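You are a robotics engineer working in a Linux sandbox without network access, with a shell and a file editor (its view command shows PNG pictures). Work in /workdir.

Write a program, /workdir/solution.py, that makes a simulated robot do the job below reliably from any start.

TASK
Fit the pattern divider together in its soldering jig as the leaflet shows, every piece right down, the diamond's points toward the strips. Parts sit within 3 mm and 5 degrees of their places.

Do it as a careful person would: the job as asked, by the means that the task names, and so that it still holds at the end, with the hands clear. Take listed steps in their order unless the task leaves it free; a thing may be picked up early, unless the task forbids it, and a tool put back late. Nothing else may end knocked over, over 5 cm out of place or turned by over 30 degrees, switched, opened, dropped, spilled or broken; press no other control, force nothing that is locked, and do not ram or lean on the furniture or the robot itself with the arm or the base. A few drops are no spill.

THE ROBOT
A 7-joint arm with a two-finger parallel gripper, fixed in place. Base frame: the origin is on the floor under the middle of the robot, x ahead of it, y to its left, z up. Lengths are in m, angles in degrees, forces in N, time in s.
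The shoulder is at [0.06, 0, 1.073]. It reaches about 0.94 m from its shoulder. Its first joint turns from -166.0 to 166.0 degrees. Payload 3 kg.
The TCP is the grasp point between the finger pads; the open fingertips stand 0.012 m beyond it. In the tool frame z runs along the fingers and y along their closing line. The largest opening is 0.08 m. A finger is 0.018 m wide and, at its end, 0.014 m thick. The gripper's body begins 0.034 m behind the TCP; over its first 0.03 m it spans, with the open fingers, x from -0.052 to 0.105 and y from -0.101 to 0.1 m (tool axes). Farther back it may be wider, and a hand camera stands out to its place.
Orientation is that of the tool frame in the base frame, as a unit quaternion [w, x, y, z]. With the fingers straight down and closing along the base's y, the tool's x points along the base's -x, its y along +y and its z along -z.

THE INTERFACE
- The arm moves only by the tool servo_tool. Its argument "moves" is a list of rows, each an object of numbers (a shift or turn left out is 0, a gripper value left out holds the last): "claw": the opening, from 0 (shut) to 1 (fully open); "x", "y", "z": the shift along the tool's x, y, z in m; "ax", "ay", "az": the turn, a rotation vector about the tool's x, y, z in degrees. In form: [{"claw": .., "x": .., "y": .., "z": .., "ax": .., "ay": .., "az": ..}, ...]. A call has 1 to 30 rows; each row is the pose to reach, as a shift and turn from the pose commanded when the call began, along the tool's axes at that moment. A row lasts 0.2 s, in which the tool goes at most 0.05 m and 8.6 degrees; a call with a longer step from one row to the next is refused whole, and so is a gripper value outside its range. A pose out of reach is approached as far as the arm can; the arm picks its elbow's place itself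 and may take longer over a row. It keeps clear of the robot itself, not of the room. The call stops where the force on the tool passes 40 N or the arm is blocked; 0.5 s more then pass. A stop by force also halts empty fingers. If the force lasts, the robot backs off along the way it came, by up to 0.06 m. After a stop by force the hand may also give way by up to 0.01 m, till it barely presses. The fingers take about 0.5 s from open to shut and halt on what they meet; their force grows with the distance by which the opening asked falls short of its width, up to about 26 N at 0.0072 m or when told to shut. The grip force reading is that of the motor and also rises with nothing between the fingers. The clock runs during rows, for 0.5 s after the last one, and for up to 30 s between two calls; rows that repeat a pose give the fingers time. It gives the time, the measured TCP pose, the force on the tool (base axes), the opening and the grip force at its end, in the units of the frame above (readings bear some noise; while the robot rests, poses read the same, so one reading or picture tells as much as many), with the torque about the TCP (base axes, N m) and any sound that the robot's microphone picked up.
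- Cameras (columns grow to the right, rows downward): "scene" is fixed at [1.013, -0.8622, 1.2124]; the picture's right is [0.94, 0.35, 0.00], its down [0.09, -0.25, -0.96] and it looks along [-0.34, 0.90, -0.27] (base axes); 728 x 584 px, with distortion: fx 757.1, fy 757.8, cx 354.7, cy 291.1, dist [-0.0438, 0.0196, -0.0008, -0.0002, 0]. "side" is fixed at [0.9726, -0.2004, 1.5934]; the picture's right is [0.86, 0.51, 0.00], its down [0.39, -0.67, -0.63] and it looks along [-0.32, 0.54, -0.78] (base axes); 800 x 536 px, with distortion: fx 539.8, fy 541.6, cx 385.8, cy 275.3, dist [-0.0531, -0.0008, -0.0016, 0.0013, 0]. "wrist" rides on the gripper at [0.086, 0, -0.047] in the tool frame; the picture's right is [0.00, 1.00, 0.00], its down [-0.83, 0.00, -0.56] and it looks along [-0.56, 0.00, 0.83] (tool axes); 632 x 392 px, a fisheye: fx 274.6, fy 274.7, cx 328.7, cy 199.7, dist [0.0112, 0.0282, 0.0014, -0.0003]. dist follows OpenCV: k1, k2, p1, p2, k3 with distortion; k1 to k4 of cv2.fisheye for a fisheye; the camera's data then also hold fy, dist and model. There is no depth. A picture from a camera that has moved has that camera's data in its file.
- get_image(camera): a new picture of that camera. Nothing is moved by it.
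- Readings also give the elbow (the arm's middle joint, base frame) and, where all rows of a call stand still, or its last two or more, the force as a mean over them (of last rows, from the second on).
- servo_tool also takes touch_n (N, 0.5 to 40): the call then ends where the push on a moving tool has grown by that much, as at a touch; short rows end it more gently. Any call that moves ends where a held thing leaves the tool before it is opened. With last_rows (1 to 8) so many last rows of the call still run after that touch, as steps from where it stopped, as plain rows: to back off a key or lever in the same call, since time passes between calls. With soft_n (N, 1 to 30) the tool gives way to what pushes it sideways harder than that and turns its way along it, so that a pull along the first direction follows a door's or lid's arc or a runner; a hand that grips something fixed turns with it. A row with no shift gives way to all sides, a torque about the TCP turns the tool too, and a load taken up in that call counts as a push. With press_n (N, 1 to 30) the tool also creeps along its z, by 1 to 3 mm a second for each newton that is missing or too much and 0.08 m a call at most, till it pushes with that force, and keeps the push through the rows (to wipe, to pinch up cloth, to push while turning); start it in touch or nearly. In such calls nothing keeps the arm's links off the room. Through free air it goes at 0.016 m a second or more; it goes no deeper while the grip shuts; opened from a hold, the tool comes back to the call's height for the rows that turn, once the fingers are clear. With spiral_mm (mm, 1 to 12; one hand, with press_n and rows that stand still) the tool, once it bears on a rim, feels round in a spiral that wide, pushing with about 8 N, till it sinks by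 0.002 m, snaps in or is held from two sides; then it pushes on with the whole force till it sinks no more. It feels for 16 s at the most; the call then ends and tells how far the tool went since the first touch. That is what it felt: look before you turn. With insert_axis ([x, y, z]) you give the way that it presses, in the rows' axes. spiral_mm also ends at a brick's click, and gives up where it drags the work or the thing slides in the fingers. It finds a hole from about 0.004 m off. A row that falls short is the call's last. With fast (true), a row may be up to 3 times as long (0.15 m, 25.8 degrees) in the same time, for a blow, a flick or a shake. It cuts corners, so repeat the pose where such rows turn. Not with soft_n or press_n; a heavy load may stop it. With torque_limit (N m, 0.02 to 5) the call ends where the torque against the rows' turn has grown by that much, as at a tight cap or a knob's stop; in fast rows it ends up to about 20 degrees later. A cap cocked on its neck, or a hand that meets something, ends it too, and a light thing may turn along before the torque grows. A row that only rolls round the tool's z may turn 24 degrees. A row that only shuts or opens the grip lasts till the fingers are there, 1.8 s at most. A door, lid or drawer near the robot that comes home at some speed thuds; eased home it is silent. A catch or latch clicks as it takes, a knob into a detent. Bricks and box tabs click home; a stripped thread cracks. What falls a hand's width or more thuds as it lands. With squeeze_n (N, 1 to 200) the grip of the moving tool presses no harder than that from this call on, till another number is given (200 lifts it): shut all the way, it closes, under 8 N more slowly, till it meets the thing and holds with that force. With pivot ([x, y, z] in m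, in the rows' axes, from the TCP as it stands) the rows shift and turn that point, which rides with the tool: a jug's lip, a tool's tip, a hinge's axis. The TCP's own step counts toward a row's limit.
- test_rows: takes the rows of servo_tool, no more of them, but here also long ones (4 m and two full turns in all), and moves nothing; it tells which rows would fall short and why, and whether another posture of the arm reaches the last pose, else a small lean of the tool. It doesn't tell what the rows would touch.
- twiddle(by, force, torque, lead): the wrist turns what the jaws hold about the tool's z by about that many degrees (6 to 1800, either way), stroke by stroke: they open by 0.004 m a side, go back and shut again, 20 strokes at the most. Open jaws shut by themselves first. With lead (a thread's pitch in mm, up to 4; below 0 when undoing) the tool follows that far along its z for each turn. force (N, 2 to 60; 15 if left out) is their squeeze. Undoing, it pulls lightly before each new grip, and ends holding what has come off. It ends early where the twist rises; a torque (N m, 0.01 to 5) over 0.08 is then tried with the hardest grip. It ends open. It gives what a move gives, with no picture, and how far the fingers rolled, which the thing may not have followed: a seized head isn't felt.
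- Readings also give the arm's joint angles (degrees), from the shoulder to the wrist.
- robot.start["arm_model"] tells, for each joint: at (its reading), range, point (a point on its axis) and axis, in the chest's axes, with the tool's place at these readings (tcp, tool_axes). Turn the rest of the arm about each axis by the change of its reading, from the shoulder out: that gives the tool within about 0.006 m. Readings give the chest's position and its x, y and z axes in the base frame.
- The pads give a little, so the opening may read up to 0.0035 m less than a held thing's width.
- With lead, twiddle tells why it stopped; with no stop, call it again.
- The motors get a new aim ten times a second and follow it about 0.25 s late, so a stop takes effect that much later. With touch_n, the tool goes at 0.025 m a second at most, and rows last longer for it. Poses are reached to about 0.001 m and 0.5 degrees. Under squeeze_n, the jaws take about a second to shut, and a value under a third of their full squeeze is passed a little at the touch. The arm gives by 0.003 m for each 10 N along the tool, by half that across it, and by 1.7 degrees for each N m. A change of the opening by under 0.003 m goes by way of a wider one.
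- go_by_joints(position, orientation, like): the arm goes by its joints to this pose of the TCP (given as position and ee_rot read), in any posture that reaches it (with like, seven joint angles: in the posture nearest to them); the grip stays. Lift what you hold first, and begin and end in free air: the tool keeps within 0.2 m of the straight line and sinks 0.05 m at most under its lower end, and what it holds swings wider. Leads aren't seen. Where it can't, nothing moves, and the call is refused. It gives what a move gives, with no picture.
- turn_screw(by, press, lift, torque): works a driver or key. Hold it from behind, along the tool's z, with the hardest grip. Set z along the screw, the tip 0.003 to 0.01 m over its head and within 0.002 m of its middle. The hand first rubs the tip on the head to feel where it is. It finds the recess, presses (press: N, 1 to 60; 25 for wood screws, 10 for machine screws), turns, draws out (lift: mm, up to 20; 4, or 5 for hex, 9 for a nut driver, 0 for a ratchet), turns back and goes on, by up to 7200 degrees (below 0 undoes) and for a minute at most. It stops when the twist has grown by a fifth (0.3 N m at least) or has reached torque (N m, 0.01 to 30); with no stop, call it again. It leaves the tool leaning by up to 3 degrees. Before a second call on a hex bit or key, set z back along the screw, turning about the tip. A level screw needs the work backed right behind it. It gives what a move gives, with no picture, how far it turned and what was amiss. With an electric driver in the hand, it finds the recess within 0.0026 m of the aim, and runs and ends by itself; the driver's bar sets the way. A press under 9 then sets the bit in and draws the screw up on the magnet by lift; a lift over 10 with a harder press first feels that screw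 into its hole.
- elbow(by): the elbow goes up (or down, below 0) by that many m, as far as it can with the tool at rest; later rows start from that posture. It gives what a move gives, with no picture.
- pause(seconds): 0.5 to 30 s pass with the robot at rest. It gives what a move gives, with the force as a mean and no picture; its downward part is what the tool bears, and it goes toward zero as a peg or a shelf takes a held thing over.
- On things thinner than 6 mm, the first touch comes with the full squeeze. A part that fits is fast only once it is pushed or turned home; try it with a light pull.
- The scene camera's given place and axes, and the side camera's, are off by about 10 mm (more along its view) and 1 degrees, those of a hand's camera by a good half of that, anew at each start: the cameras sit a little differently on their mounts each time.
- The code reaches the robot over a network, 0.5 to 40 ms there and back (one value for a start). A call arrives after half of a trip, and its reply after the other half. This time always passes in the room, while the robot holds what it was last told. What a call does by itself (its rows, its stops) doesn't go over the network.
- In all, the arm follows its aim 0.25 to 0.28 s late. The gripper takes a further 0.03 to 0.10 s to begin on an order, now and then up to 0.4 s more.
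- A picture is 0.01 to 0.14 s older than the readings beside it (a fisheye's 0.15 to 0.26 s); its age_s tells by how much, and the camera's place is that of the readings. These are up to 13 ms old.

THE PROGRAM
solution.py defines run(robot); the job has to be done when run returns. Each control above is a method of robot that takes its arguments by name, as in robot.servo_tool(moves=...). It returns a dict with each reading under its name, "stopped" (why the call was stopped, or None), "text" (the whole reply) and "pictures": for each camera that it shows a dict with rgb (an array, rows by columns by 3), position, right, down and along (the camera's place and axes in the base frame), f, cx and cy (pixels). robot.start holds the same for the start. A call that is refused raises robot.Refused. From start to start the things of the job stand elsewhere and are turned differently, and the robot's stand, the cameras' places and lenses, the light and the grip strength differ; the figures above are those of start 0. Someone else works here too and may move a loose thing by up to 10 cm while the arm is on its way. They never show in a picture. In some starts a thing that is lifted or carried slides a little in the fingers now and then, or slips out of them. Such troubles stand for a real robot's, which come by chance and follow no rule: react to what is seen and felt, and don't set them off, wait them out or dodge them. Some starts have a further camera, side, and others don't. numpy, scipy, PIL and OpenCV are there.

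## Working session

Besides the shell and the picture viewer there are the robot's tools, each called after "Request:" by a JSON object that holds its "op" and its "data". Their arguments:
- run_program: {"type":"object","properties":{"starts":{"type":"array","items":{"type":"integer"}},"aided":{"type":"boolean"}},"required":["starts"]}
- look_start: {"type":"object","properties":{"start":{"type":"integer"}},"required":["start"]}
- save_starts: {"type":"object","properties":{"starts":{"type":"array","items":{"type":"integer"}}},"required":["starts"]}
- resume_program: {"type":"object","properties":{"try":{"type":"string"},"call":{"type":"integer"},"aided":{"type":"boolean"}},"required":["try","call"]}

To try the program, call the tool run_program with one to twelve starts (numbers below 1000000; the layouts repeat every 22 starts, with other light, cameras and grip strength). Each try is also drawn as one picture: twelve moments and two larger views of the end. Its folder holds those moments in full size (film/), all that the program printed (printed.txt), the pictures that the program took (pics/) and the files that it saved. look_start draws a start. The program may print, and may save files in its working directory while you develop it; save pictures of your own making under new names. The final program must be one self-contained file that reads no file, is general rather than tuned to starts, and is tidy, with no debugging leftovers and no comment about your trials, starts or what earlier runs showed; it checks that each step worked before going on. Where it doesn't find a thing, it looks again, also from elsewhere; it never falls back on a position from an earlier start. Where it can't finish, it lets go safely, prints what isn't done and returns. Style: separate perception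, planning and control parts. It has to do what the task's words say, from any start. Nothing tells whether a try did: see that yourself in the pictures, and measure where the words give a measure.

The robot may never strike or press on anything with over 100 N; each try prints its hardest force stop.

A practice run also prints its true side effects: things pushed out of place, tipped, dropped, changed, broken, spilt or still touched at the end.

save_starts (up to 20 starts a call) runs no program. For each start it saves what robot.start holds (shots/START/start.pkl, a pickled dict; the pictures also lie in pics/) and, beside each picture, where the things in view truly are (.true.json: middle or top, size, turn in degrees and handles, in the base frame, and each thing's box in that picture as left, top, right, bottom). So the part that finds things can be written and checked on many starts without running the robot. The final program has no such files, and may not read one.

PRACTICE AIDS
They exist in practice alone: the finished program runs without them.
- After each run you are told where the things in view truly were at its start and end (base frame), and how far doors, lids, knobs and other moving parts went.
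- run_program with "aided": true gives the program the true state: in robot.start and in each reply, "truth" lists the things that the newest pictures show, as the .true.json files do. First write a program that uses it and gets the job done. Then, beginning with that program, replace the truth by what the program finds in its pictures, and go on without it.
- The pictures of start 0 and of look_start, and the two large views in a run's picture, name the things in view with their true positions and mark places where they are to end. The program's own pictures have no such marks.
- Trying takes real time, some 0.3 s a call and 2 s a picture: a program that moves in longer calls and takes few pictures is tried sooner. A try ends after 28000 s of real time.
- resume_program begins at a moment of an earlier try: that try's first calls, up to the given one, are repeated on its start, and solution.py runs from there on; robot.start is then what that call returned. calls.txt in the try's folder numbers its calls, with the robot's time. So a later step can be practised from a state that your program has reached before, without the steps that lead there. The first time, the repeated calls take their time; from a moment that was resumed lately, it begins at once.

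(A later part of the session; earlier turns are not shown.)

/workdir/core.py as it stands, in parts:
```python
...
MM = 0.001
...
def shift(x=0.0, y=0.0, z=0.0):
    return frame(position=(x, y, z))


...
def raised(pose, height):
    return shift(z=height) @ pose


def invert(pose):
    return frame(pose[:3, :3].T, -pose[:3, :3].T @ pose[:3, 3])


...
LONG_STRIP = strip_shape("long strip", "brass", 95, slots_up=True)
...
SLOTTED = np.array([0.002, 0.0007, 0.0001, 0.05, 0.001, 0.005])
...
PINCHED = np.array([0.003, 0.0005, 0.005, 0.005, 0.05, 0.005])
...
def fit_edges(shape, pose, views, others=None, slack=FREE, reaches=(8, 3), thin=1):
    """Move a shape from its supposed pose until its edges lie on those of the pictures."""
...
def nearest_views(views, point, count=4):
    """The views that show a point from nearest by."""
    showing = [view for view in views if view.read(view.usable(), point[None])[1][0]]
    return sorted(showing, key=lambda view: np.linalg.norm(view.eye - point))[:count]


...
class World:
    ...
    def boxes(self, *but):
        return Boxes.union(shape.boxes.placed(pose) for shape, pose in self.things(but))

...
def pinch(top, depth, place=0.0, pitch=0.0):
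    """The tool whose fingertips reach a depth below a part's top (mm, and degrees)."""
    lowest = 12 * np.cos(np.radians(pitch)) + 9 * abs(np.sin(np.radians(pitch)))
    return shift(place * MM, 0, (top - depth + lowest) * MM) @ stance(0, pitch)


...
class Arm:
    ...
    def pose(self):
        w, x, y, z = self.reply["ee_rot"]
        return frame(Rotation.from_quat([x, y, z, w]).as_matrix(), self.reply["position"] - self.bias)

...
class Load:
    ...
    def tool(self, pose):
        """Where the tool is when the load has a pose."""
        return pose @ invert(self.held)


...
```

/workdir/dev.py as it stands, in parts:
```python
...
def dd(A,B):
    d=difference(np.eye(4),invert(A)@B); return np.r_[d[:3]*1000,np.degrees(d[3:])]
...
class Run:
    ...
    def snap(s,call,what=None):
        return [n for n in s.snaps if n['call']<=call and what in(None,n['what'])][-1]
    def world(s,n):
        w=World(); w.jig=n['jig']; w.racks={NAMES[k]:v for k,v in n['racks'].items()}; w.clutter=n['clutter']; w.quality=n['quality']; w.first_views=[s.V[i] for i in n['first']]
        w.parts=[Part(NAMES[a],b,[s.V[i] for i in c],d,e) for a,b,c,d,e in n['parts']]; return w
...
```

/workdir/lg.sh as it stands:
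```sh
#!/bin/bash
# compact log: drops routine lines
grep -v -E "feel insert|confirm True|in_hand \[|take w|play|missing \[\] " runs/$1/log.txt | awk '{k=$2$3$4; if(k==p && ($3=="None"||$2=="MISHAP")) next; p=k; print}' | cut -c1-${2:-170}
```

View /workdir/v/a.png

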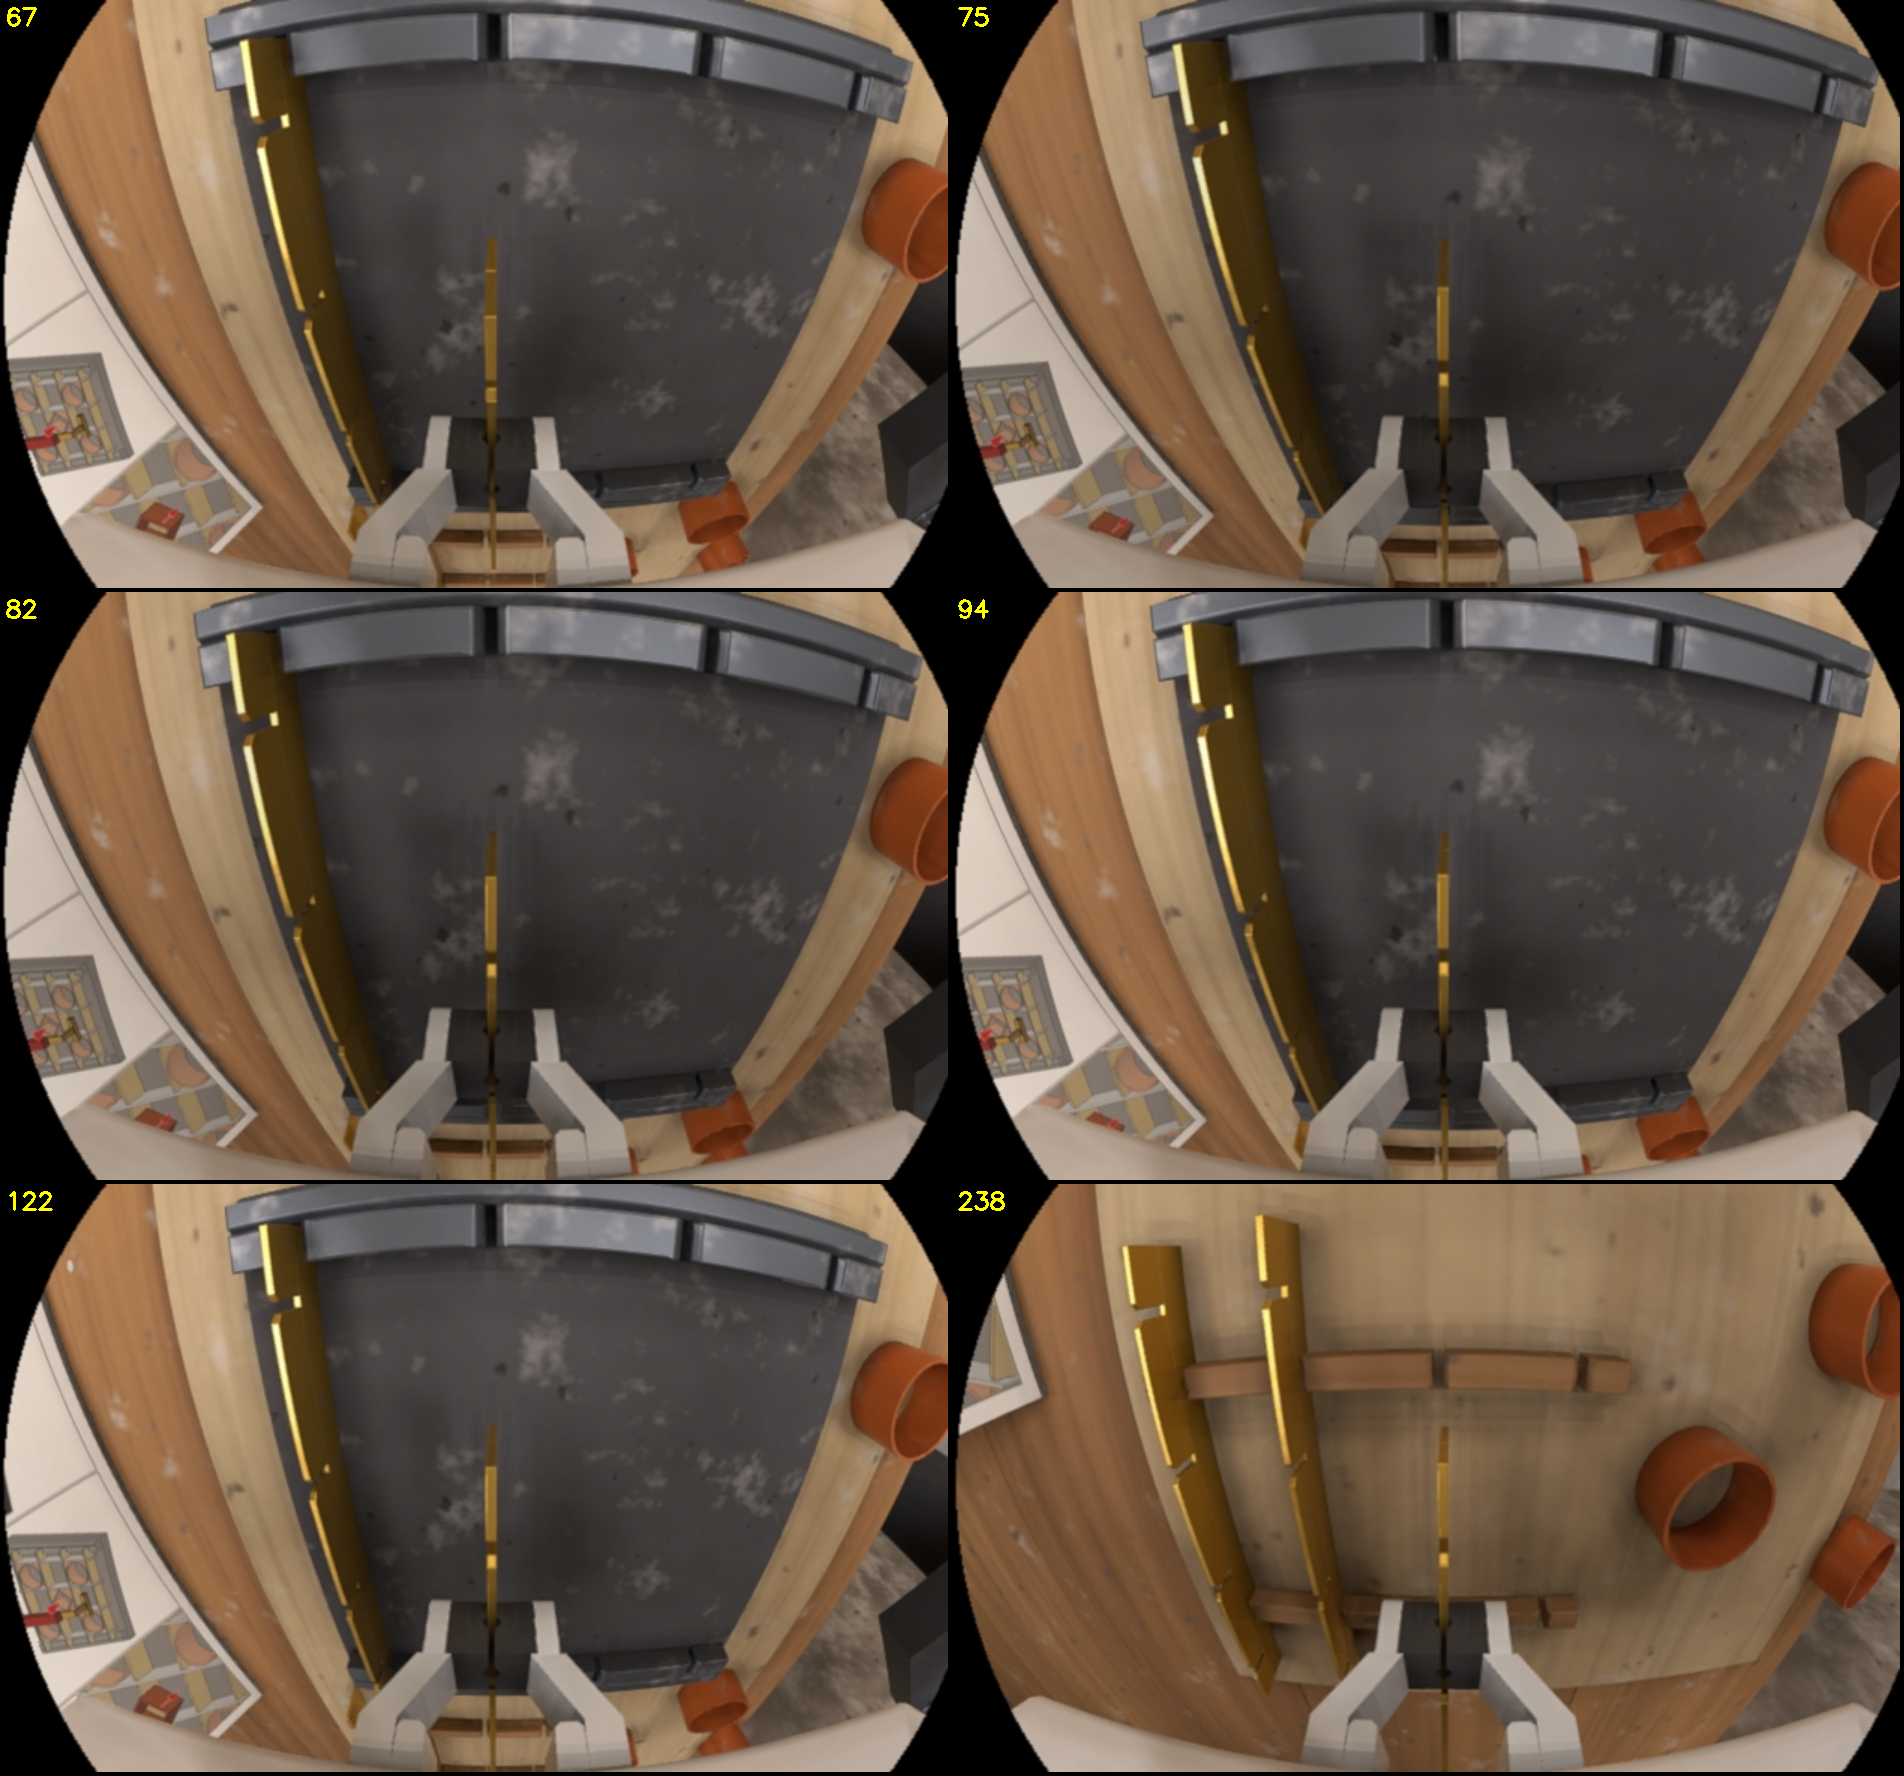

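```bash
cd /workdir && cat > t49.py <<'E'
from dev import *
R=Run('031_start46')
for call in (265,287,530):
    n=R.snap(call,'update'); w=R.world(R.snap(call,'plan')); p=min(w.parts,key=lambda p:np.linalg.norm(p.place-(.452,.552,.762)))
    V=nearest_views([R.V[i] for i in n['views']],p.place); o=w.boxes(p)
    F=[fit_edges(p.shape,p.pose@shift(x*MM),V,o,SLOTTED,(5,3)) for x in range(-60,61,6)]
    print(call,n['views'],' '.join('%d:%.2f/%.2f'%(dd(p.pose,f.pose)[0],f.score/w.quality,f.detail/w.quality) for f in F))
w=R.world(R.snap(53,'plan')); held=invert(pinch(13,19))
for i in (47,67,75,122,238):
    v=R.V[i]; F=[fit_edges(LONG_STRIP,raised(v.tool@held@shift(x*MM),-d*MM),[v],None,PINCHED,(10,5,3)) for x in range(-48,49,8) for d in(0,4,8,12)]
    print(i,' | '.join('%s %.2f/%.2f'%(dd(v.tool@held,f.pose)[[0,2,4]].round(1),f.score/w.quality,f.detail/w.quality) for f in sorted(F,key=lambda f:-f.score*f.detail)[:5]))
E
python t49.py; ./lg.sh 031_start50 170 | sed -n '3,110p'
```

```text
265 [256, 259, 262, 265] -60:0.50/0.38 -53:0.52/0.44 -48:0.56/0.49 -41:0.53/0.41 -36:0.53/0.36 -28:0.52/0.32 -23:0.58/0.42 -18:0.57/0.37 -11:0.58/0.34 -4:0.65/0.47 0:0.73/0.59 4:0.72/0.53 10:0.75/0.55 17:0.72/0.38 24:0.73/0.39 29:0.75/0.41 36:0.77/0.42 43:0.80/0.53 48:0.92/0.76 52:0.93/0.80 59:0.85/0.59
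287 [278, 281, 284, 287] -58:0.90/0.45 -50:1.07/0.92 -50:1.07/0.92 -40:0.90/0.49 -36:0.89/0.52 -29:0.86/0.47 -23:0.84/0.43 -17:0.80/0.38 -13:0.77/0.36 -3:0.75/0.43 0:0.79/0.60 3:0.71/0.44 12:0.65/0.36 18:0.65/0.42 22:0.65/0.41 30:0.60/0.34 35:0.59/0.36 43:0.56/0.38 49:0.61/0.56 53:0.56/0.45 59:0.52/0.40
530 [521, 524, 527, 530] -60:0.42/0.26 -50:0.51/0.49 -48:0.54/0.56 -44:0.51/0.46 -37:0.48/0.30 -30:0.49/0.28 -23:0.50/0.25 -18:0.54/0.33 -12:0.52/0.24 -1:0.62/0.43 1:0.72/0.62 4:0.70/0.53 11:0.67/0.35 19:0.70/0.36 22:0.71/0.35 30:0.74/0.38 37:0.73/0.38 41:0.78/0.42 50:0.98/0.86 51:1.01/0.92 56:0.88/0.64
47 [-0.3  0.4 -0.6] 1.19/1.09 | [46.4  1.6  0.7] 1.17/1.09 | [-48.7  -1.3  -0. ] 1.16/1.02 | [23.1  0.7  0.1] 1.17/1.00 | [-41.1  -1.5   1.5] 1.13/1.01
67 [47.  -8.5  0.8] 1.23/1.21 | [ 47.1 -10.3   1.9] 1.23/1.19 | [48.2 -4.7 -0.6] 1.20/1.20 | [48.8  1.2 -1.9] 1.10/1.07 | [43.6 -3.3 -0.4] 1.05/1.01
75 [48.  -9.  -0.6] 1.22/1.17 | [49.  -6.2 -0.9] 1.20/1.17 | [ 49.9 -11.7  -2.3] 1.20/1.16 | [49.  -0.3 -1.3] 1.02/1.12 | [-23.5  -6.9  -1.2] 0.90/1.12
122 [ 49.7 -11.6  -0.3] 1.23/1.18 | [49.2 -9.3 -1.4] 1.23/1.17 | [49.8 -4.4  0.2] 1.07/1.13 | [49.7 -1.6 -0.7] 1.02/1.11 | [-23.  -10.1   0.3] 0.86/1.17
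238 [ 50.7 -12.1  -1. ] 1.16/1.12 | [48.4 -8.3  0.2] 1.12/1.11 | [49.9 -4.2 -0.3] 1.01/1.04 | [49.5 -2.7 -1. ] 1.00/1.04 | [-23.3 -10.6  -0.1] 0.81/1.12
36 next_plan seat long strip [388.1 630.6 761.7] tilt 0 cost 0.5 hold [0. 0. 6.] lean 0 roll 0 j7 -72 0.7s
54 next_plan seat long strip [417.8 659.9 761.7] tilt 1 cost 0.6 hold [0. 0. 6.] lean 0 roll 0 j7 -74 0.6s
73 next_plan seat long strip [447.6 689.6 761.7] tilt 1 cost 1.5 hold [0.  0.  7.1] lean 8 roll 0 j7 -76 0.8s
82 INJECT long strip 12 13 [575. 485. 823.]
84 MISHAP in seat the long strip is not in the fingers [586.6 468.6 820.5]
97 adopt long strip [580.6 490.5 782.1] tilt 90 1.21 1.09 0.56
97 next_plan park ring [354.8 572.9 761.8] tilt 0 cost 0.1 hold [ 0.  0. 15.] lean 0 roll 0 j7 -27 1.5s
100 confirm False ring [354.8 572.9 761.8] 0.06 0.06 0.00 536 
100 MISHAP in approach the ring is no longer where it was [354.8 572.9 761.8]
112 adopt ring [402.9 552.  761.8] tilt 0 0.94 0.96 0.64
112 next_plan park ring [402.9 552.  761.8] tilt 0 cost 0.1 hold [ 0.  0. 15.] lean 0 roll 0 j7 -32 1.5s
124 feel set_down 3 T [-0.4 -0.2  8.3] [ 0.1 -0.4 -0.3] [-3.  3.  2.]
139 adopt ring [620.1 285.5 762. ] tilt 0 0.89 0.89 0.51
139 next_plan erect long strip [580.6 490.5 782.1] tilt 90 cost 20.5 hold [0. 7. 0.] lean 90 roll 0 j7 -10 0.2s
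152 feel set_down 3 T [ 0.5 -0.1 10. ] [-0.5 -0.3  1.4] [-3.  1.  2.]
154 feel erect 5 - [-0.  -0.2  0.6] [ 0.2 -0.6 -0.6] [ 2.  4. -2.]
156 feel erect 3 T [-0.2 -0.1  3.6] [-0.3  0.6  0.8] [ 3.  1. -1.]
158 feel erect 5 - [-0.4 -0.6 -0.7] [-1.7 -1.1  2. ] [ 0. -2.  3.]
159    erect grip 9.0 -> 8.5 [-0.4  0.4  0.3]
161    erect grip 0 -> 1.7 [-2.  -1.5  0. ]
165 jig_in_place False
177 move_jig [600.5 451.  748.7] 38.36822052112025
186 next_plan seat long strip [477.3 719.2 761.7] tilt 1 cost 14.4 hold [-36.    0.   15.6] lean 24 roll 8 j7 -80 0.7s
216 next_plan seat cross strip [747.3 357.2 761.7] tilt 0 cost 1.5 hold [ 0.  0. 13.] lean 0 roll 0 j7 -17 0.9s
224 INJECT cross strip 3 12 [725. 392. 841.]
226 MISHAP in seat the cross strip is not in the fingers [695.1 438.2 842.9]
238 adopt cross strip [738.8 373.1 760.8] tilt 91 1.16 1.17 1.00
238 next_plan seat cross strip [776.6 327.6 761.7] tilt 0 cost 4.1 hold [ 0.  0. 13.] lean 0 roll 4 j7 -19 2.3s
267 feel feel_underside 3 T [ 2.4  1.1 11.3] [-0.1 -0.3  0. ] [ 0. -1.  0.]
274 next_plan seat cross strip [716.8 387.7 761.7] tilt 7 cost 6.0 hold [ 0.  0. 13.] lean 0 roll 0 j7 -13 2.1s
280 feel take 5 T [-0.5  0.1  3. ] [-1.8 -0.1  0.3] [-2.  5.  1.]
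281 feel take 5 T [-1.   0.9  9. ] [ 0.8  0.3 -0.1] [ 2. -1.  0.]
282 MISHAP in take the fingers met something before they were around the cross strip [717.  387.6 761.6]
295 next_plan seat cross strip [717.  387.6 761.6] tilt 8 cost 7.5 hold [ 0.  0. 13.] lean 0 roll -4 j7 -13 2.3s
304 MISHAP in seat the cross strip is not in the fingers [716.5 388.6 828. ]
316 update [716.5 388.6 828. ] missing ['cross strip'] 3.6s
329 confirm False cross strip [739.1 373.1 760.8] 0.68 0.71 1.00 2430 
329 adopt cross strip [724.  381.6 762.7] tilt 86 0.98 1.09 1.00
329 update [717.  387.6 761.6] missing ['cross strip'] 4.0s
341 update [600.5 451.  748.7] missing ['cross strip'] 4.0s
354 update [760.7 259.1 748.7] missing ['cross strip'] 3.2s
366 update [440.3 643.  748.7] missing ['cross strip'] 2.5s
379 update [869.7 128.6 748.7] missing ['cross strip'] 2.3s
392 update [331.3 773.5 748.7] missing ['cross strip'] 1.5s
404 update [477.7 348.5 748.7] missing ['cross strip'] 3.2s
417 update [637.9 156.6 748.7] missing ['cross strip'] 3.3s
429 update [317.4 540.4 748.7] missing ['cross strip'] 2.3s
442 update [746.8  26.1 748.7] missing ['cross strip'] 4.2s
455 update [208.5 670.9 748.7] missing ['cross strip'] 2.6s
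455 next_plan seat cross strip [806.3 298.  761.6] tilt 0 cost 5.3 hold [-10.   0.  13.] lean 0 roll 4 j7 -22 1.3s
465 INJECT cross strip 3 12 [756. 334. 820.]
467 MISHAP in seat the cross strip is not in the fingers [698.3 392.3 841.4]
479 adopt cross strip [759.1 338.6 761.9] tilt 89 1.12 1.11 1.00
479 adopt cross strip [754.1 480.8 759.4] tilt 40 0.85 0.75 0.38
479 next_plan erect cross strip [759.1 338.6 761.9] tilt 89 cost 21.1 hold [ 0. -7.  0.] lean 90 roll 0 j7 -34 0.7s
485 feel take 3 T [0.5 0.2 6.9] [ 0.5 -1.1  0. ] [1. 2. 2.]
486 MISHAP in take the fingers met something before they were around the cross strip [759.  338.5 761.9]
498 next_plan erect cross strip [759.2 338.7 761.8] tilt 89 cost 22.3 hold [10. -7.  0.] lean 90 roll 0 j7 -33 1.4s
504 feel take 3 T [0.1 0.  6.9] [-0.4 -0.4  0.7] [-1.  5. -2.]
505 MISHAP in take the fingers met something before they were around the cross strip [759.3 338.6 761.7]
517 next_plan erect cross strip [759.1 338.5 761.8] tilt 88 cost 23.0 hold [ 10. -11.   0.] lean 90 roll 0 j7 -33 0.8s
523 feel take 3 T [0.9 1.2 3.4] [0.2 0.5 0.2] [-1.  2. -1.]
526 MISHAP in set_down the cross strip is not in the fingers [765.6 347.2 788.2]
539 confirm False cross strip [754.1 480.8 759.4] 0.59 0.51 0.46 1307 
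539 adopt cross strip [758.2 338.9 761.9] tilt 89 1.13 1.13 1.00
539 update [765.6 347.2 788.2] missing ['cross strip'] 4.0s
552 update [759.1 338.5 761.8] missing ['cross strip'] 4.2s
564 update [600.5 451.  748.7] missing ['cross strip'] 3.3s
577 update [760.7 259.1 748.7] missing ['cross strip'] 3.5s
589 update [440.3 643.  748.7] missing ['cross strip'] 1.5s
602 update [869.7 128.6 748.7] missing ['cross strip'] 2.8s
615 update [331.3 773.5 748.7] missing ['cross strip'] 1.5s
627 update [477.7 348.5 748.7] missing ['cross strip'] 2.7s
640 update [637.9 156.6 748.7] missing ['cross strip'] 1.9s
652 update [317.4 540.4 748.7] missing ['cross strip'] 1.7s
665 update [746.8  26.1 748.7] missing ['cross strip'] 2.0s
678 update [208.5 670.9 748.7] missing ['cross strip'] 2.0s
678 next_plan erect cross strip [758.2 338.8 761.8] tilt 89 cost 21.1 hold [ 0. -7.  0.] lean 90 roll 0 j7 -34 0.7s
684 feel take 5 T [-0.4  1.1 -0.7] [ 0.4 -0.5  1.1] [2. 1. 0.]
685 feel take 3 T [-1.1  0.7  7.5] [-0.3 -1.4  0.7] [ 2. -1.  1.]
686 MISHAP in take the fingers met something before they were around the cross strip [758.2 338.7 761.8]
698 adopt cross strip [726.1 507.3 761.8] tilt 38 0.89 0.75 0.40
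698 next_plan erect cross strip [758.1 338.8 762. ] tilt 89 cost 22.3 hold [10. -7.  0.] lean 90 roll 0 j7 -33 0.9s
704 feel take 3 T [-0.2 -0.   7.1] [-0.7 -0.1 -0.1] [-2.  0.  0.]
705 MISHAP in take the fingers met something before they were around the cross strip [758.1 338.6 762. ]
717 next_plan erect cross strip [757.9 338.7 762. ] tilt 89 cost 23.0 hold [ 10. -11.   0.] lean 90 roll 0 j7 -33 0.9s
723 feel take 3 T [ 0.2 -0.8  3.3] [ 1.   0.6 -0.3] [-2. -1. -2.]
726 MISHAP in set_down the cross strip is not in the fingers [761.1 347.9 788.7]
739 adopt cross strip [757.  338.9 762. ] tilt 89 1.09 1.12 1.00
739 next_plan erect cross strip [757.  338.9 762. ] tilt 89 cost 21.1 hold [ 0. -7.  0.] lean 90 roll 0 j7 -34 0.8s
745 feel take 3 T [ 0.3 -1.   6.9] [ 0.7 -0.8  1.4] [0. 1. 4.]
746 MISHAP in take the fingers met something before they were around the cross strip [757.  338.8 761.9]
758 next_plan erect cross strip [757.  338.9 761.9] tilt 89 cost 22.3 hold [10. -7.  0.] lean 90 roll 0 j7 -33 0.8s
764 feel take 3 T [-2.6  0.6  7.2] [-0.5 -0.2  1.5] [ 1.  3. -3.]
765 MISHAP in take the fingers met something before they were around the cross strip [757.1 338.9 761.8]
777 next_plan erect cross strip [757. 339. 762.] tilt 89 cost 23.0 hold [ 10. -11.   0.] lean 90 roll 0 j7 -33 0.8s
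783 feel take 3 T [-0.2  0.1  3.4] [0.  0.7 1.6] [ 1. -2. -3.]
786 MISHAP in set_down the cross strip is not in the fingers [761.6 347.5 789.5]
799 adopt cross strip [755.1 339.5 761.8] tilt 86 1.10 1.12 1.00
799 next_plan erect cross strip [755.1 339.5 761.8] tilt 86 cost 21.5 hold [ 0. -7.  0.] lean 90 roll 0 j7 -34 0.8s
805 feel take 3 T [ 0.1 -0.5  6.2] [-0.8  0.   0.2] [-2.  5. -1.]
806 MISHAP in take the fingers met something before they were around the cross strip [755.2 339.4 761.8]
818 next_plan erect cross strip [755.  339.3 761.9] tilt 86 cost 22.8 hold [-10.  -7.   0.] lean 90 roll 0 j7 -35 0.9s
824 feel take 3 T [-0.6 -0.1  5.6] [ 0.3 -0.3  0. ] [0. 2. 2.]
830 feel set_down 3 T [-2.8  1.2  9. ] [ 0.2  0.1 -0.9] [4. 0. 0.]
832 feel erect 5 - [ 0.3 -0.5  1.4] [-0.4  0.   0.1] [-2. -1. -3.]
834 feel erect 3 T [1.1 0.2 3.5] [-0.2 -1.   0.5] [ 1. -1. -4.]
836 feel erect 5 - [ 0.3 -0.6 -0.4] [-1.1 -0.3  0.1] [-1.  5.  0.]
```

```bash
cd /workdir && wc -l src/*.py && cat src/d3_world.py
```

```text
   164 src/a_geom.py
   193 src/b_models.py
   205 src/c_percep.py
    94 src/d1_fit.py
   265 src/d2_find.py
   254 src/d3_world.py
   515 src/e_plan.py
   336 src/f_control.py
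   200 src/g_job.py
  2226 total


@dataclass(eq=False)
class Part:
    shape: Shape
    pose: np.ndarray
    views: list             # the pictures that show it in this pose
    presses: int = 0        # how often it has been pressed and felt to be right down in its seat
    misses: int = 0         # how often it could not be taken from here

    @property
    def place(self):
        return self.pose[:3, 3]

    @property
    def points(self):
        return apply(self.pose, self.shape.skin)


def lean_of(shape, pose):
    """Degrees by which a shape is off upright; a tube stands on either end."""
    return min(tilt(pose), 180 - tilt(pose)) if shape in TUBES else tilt(pose)


def misfit(shape, pose, seat):
    """How far a part is from a seat: sideways (m), upward (m), in its lean and its turn (degrees)."""
    local = invert(seat) @ pose
    height = apply(local, shape.skin)[:, 2].max() - shape.skin[:, 2].max()
    angle = 0.0 if shape is RING else abs(wrap(heading(local[:3, 0]), 90 if shape is DIAMOND else 180))
    return np.hypot(*local[:2, 3]), height, lean_of(shape, local), angle


def berth_of(part, berths, *limits):
    """The first of some seats or slots against which a part's misfit is within limits, or None."""
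    for berth in berths:
        aside, height, lean, angle = misfit(part.shape, part.pose, berth)
        if np.all(np.array([aside, abs(height), lean, 0 if part.shape in TUBES else angle]) < limits):
            return berth
    return None


class World:
    """Where the things are, as far as the pictures have shown."""

    def __init__(self):
        self.jig = None
        self.racks = {}                     # by the shape of their strips
        self.parts = []
        self.clutter = np.zeros((0, 3))     # points on other things that stand up from the bench
        self.first_views = []               # from before anything was moved
        self.quality = 1.0                  # the jig's score: what a right fit reaches with this camera
        self.vain_searches = 0              # after each, a fainter sight of a fallen strip will do

    @property
    def ground(self):
        return self.jig[2, 3]

    def things(self, but=()):
        """The shapes and poses of all that is known, but for the given parts, JIG or RACK."""
        fixed = [(JIG, self.jig)] if self.jig is not None else []
        fixed += [(RACK, rack) for rack in self.racks.values()]
        return ([thing for thing in fixed if thing[0] not in but]
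                + [(part.shape, part.pose) for part in self.parts if part not in but])

    def boxes(self, *but):
        return Boxes.union(shape.boxes.placed(pose) for shape, pose in self.things(but))

    def points(self, *but):
        return np.concatenate([self.clutter] + [apply(pose, shape.skin) for shape, pose in self.things(but)])

    def missing(self):
        """The shapes of which not all parts are known."""
        return [shape for shape in SEATS if sum(part.shape is shape for part in self.parts) < len(SEATS[shape])]

    def loose(self):
        return [part for part in self.parts if self.seat_under(part) is None]

    def in_jig(self, part):
        return bool(np.all(np.abs(apply(invert(self.jig), part.points)[:, :2]) < 0.1, axis=1).any())

    def seats(self, shape):
        return [self.jig @ seat for seat in SEATS[shape]]

    def slots(self, shape):
        return [slot for rack in self.racks.values() for slot in rack_slots(rack) if shape in STRIPS]

    def seat_under(self, part):
        """The seat that a part is in, though perhaps not right down."""
        return berth_of(part, self.seats(part.shape), 6 * MM, 0.6 * RIM[part.shape], 18, 12)

    def slot_under(self, part):
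        """The rack's slot in which a strip stands."""
        return berth_of(part, self.slots(part.shape), 4 * MM, 2.5 * MM, 18, 2)

    def is_home(self, part):
        """Whether a part is right down in a seat and turned as it should be."""
        seat = self.seat_under(part)
        if seat is None:
            return False
        _, height, _, angle = misfit(part.shape, part.pose, seat)
        return height < 2 * MM and angle < 2.5 + part.presses / 2

    def open_seats(self, shape):
        """The seats of a shape that lack a part which is home."""
        home = [part.place for part in self.parts if part.shape is shape and self.is_home(part)]
        return [seat for seat in self.seats(shape) if all(np.linalg.norm(seat[:3, 3] - p) > 0.02 for p in home)]

    def convincing(self, fit, score=0.72, detail=0.58, colour=0.25):
        return (fit.score > score * self.quality and fit.detail > detail * self.quality
                and fit.colour >= colour and fit.seen > 60)

    def confirm(self, part, views):
        """Check a part against new views and refine its pose. False if it is no longer there."""
        shape, others = part.shape, self.boxes(part)
        fit = fit_edges(shape, part.pose, views, others, NEAR, (7, 3))
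        if not self.convincing(fit, 0.6, 0.4, 0):
            return False
        if len(views) == 1 and separation(fit.pose, part.pose)[0] < 2.5 * MM:
            views = (views + part.views)[:5]
        fit = fit_edges(shape, fit.pose, views, others, FREE if len(views) > 1 else NEAR, (4, 3))
        berth = berth_of(part, self.seats(shape) + self.slots(shape), 12 * MM, 0.6 * RIM[shape], 40, 12)
        if berth is not None:
            nearest = min(variants(shape, berth), key=lambda pose: separation(pose, part.pose)[1])
            if shape in TUBES:
                nearest = nearest @ turn("z", heading((invert(nearest) @ fit.pose)[:3, 0]))
            down = fit_edges(shape, nearest, views, others, STANDING if shape in TUBES else SLOTTED, (5, 3))
            impossible = others.distance(apply(fit.pose, shape.skin), 0.01) < -3.5 * MM
            if down.score > fit.score - 0.08 * self.quality * (1 + part.presses + 2 * impossible):
                fit = down
        part.pose, part.views = fit.pose, views
        return self.convincing(fit, 0.68, 0.45, 0)

    def move_jig(self, pose):
        """The jig takes the parts in it along."""
        for part in filter(self.in_jig, self.parts):
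            part.pose, part.views = pose @ invert(self.jig) @ part.pose, []
        self.jig = pose

    def jig_in_place(self, view, held):
        """Whether one view shows the jig where it is thought to be."""
        fit = fit_edges(JIG, self.jig, [view], Boxes.union([self.boxes(JIG), held]), FLAT, (10, 5, 3))
        distance, angle = separation(fit.pose, self.jig)
        return fit.score > 0.75 * self.quality and distance < 1.6 * MM and angle < 0.8

    def follow_jig(self, views):
        """Find the jig anew in several views. False if they do not show it."""
        others, floor = self.boxes(JIG), apply(self.jig, JIG_FLOOR * UP)
        fit = fit_edges(JIG, self.jig, views, others, FLAT, (5, 3))
        if fit.score < 0.9 * self.quality:
            pose = min(variants(JIG, find_jig(views, floor, None, SLIDING).pose),
                       key=lambda variant: separation(variant, self.jig)[1])
            rival = fit_edges(JIG, pose, views, others.placed(pose @ invert(self.jig)), FLAT, (5, 3))
            fit = rival if rival.score > fit.score + 0.05 else fit
        distance, angle = separation(fit.pose, self.jig)
        if fit.score > 0.7 * self.quality and (distance > MM or angle > 0.5):
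            self.move_jig(fit.pose)
        return fit.score > 0.7 * self.quality

    def follow_racks(self, views):
        """Correct the racks' poses, should the board have been shifted."""
        for shape, rack in self.racks.items():
            near, others = nearest_views(views, rack[:3, 3]), self.boxes(RACK)
            if len(near) > 2 and np.linalg.norm(near[2].eye - rack[:3, 3]) < 0.3:
                fit = fit_edges(RACK, rack, near, others, FLAT, (5, 3))
                if not self.convincing(fit, 0.86, 0.8, 0):
                    starts = [rack @ shift(x * MM, y * MM) for x in (-7, 0, 7) for y in range(-21, 22, 7)]
                    fit = max((fit_edges(RACK, start, near, others, FLAT, (5, 3)) for start in starts),
                              key=lambda fit: fit.score)
                if self.convincing(fit, 0.86, 0.8, 0):
                    self.racks[shape] = fit.pose

    def play(self, shape, seat, view, held):
        """How far the strips that guide a tube or the handle stand off from a seat, at their tops."""
        offset = np.zeros(3)
        for strip in self.parts if shape not in STRIPS else ():
            home = self.seat_under(strip)
            if strip.shape in STRIPS and home is not None:
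                along, across, _ = apply(invert(home), seat[:3, 3])
                span = GRID[3] if shape is HANDLE and strip.shape is LONG_STRIP else GRID[2]
                if abs(abs(across) - span * MM) < 5 * MM:
                    fit = fit_edges(strip.shape, home, [view], Boxes.union([self.boxes(strip), held]), SLOTTED, (4, 3))
                    top = apply(invert(home) @ fit.pose, (along, 0, PART_HEIGHT / 2))
                    offset += home[:3, 1] * np.clip(top[1], -2.5 * MM, 2.5 * MM) / 2
        return offset

    def adopt(self, fits, views):
        """Take the best convincing fits for missing parts, where nothing else is."""
        for fit in sorted(filter(self.convincing, fits), key=lambda fit: -fit.merit):
            part = Part(fit.shape, fit.pose, nearest_views(views, fit.pose[:3, 3]))
            shared = cKDTree(self.points(JIG)).query(part.points)[0] < 3.5 * MM
            gap, height = self.boxes().distance(part.points, 0.01), part.points[:, 2].min() - self.ground
            stable = fit.shape not in STRIPS or not 12 < abs(wrap(tilt(fit.pose), 180)) < 65
            rests = gap > -4 * MM and height > -14 * MM and (gap < 5 * MM or stable and height < 5 * MM)
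            if fit.shape in self.missing() and fit.witnesses > 1 and shared.mean() < 0.45 and rests:
                self.parts.append(part)

    def find_strips(self, shape, views, ground, half_size):
        """Look in the rack's slots, then everywhere else."""
        if shape not in self.racks:
            strips = [fit for fit in strip_parts(shape, views, ground, half_size, self.things())
                      if self.convincing(fit) and tilt(fit.pose) < 20
                      and abs(fit.pose[2, 3] - PART_HEIGHT / 2 - self.ground) < 4 * MM]
            strips = sorted(strips, key=lambda fit: -fit.merit)[:2]
            merit, rack = max((find_rack(strip, views, ground, self.boxes()) for strip in strips),
                              key=lambda pair: pair[0], default=(0, None))
            if merit < 0.25 * self.quality ** 2:
                return
            self.racks[shape] = rack
        for slot in rack_slots(self.racks[shape]):
            near = nearest_views(views, slot[:3, 3], 5)
            if all(np.linalg.norm(part.place - slot[:3, 3]) > 6 * MM for part in self.parts):
                self.adopt([fit_edges(shape, slot, near, self.boxes(), SLOTTED, (5, 3))], near)
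        if shape in self.missing():
            earlier = [view for view in self.first_views if view not in views]
            bars = 0.95 - 0.11 * self.vain_searches, 0.85 - 0.13 * self.vain_searches
            self.adopt([fit for fit in strip_parts(shape, views, ground, half_size, self.things(), earlier)
                        if self.convincing(fit, *bars) and fit.seen > 400], views)

    def update(self, views, middle, half_size=0.2):
        """Check the known parts around middle against new views, and look there for missing ones."""
        ground = np.r_[middle[:2], self.ground]
        for part in list(self.parts):
            near = [view for view in nearest_views(views, part.place) if view not in part.views]
            if len(near) > 1 and np.linalg.norm(part.place - ground) < 0.7 * half_size:
                if not self.confirm(part, near):
                    self.parts.remove(part)
        for shapes in ([HANDLE], TUBES):
            wanted = [shape for shape in shapes if shape in self.missing()]
            if wanted:
                colour = wanted[0].colour
                known = Boxes.union(shape.boxes.placed(pose) for shape, pose in self.things() if shape.colour == colour)
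                fresh = [view.discounting(colour, known) for view in views]
                self.adopt(coloured_parts(wanted, fresh, ground, half_size + 0.05, self.boxes()), views)
        for shape in STRIPS:
            if shape in self.missing():
                self.find_strips(shape, views, ground, half_size)

    def note_clutter(self, marks):
        """Keep those marks as obstacles that stand clear of the ground and of the known things."""
        self.clutter = np.zeros((0, 3))
        apart = cKDTree(self.points()[:, :2]).query(marks[:, :2])[0] > 0.025
        self.clutter = marks[apart & (marks[:, 2] > self.ground + (0.015 if self.parts else 0.07))]

    def in_hand(self, shape, held, view):
        """A held part's pose in the tool's frame, after any slide. None if the view does not show it."""
        pose = view.tool @ held
        for pitches in ((0,), (-24, -12, 12, 24)):
            starts = [raised(view.tool @ turn("y", pitch) @ held, -drop * MM)
                      for pitch in pitches for drop in (0, 3, 6, 9, 12, 15)]
            fits = [fit_edges(shape, start, [view], None, PINCHED, (10, 5, 3)) for start in starts]
            fit = max(fits, key=lambda fit: fit.score - 2 * separation(fit.pose, pose)[0])
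            if fit.score > 0.7 * self.quality:
                return invert(view.tool) @ fit.pose
        return None
```

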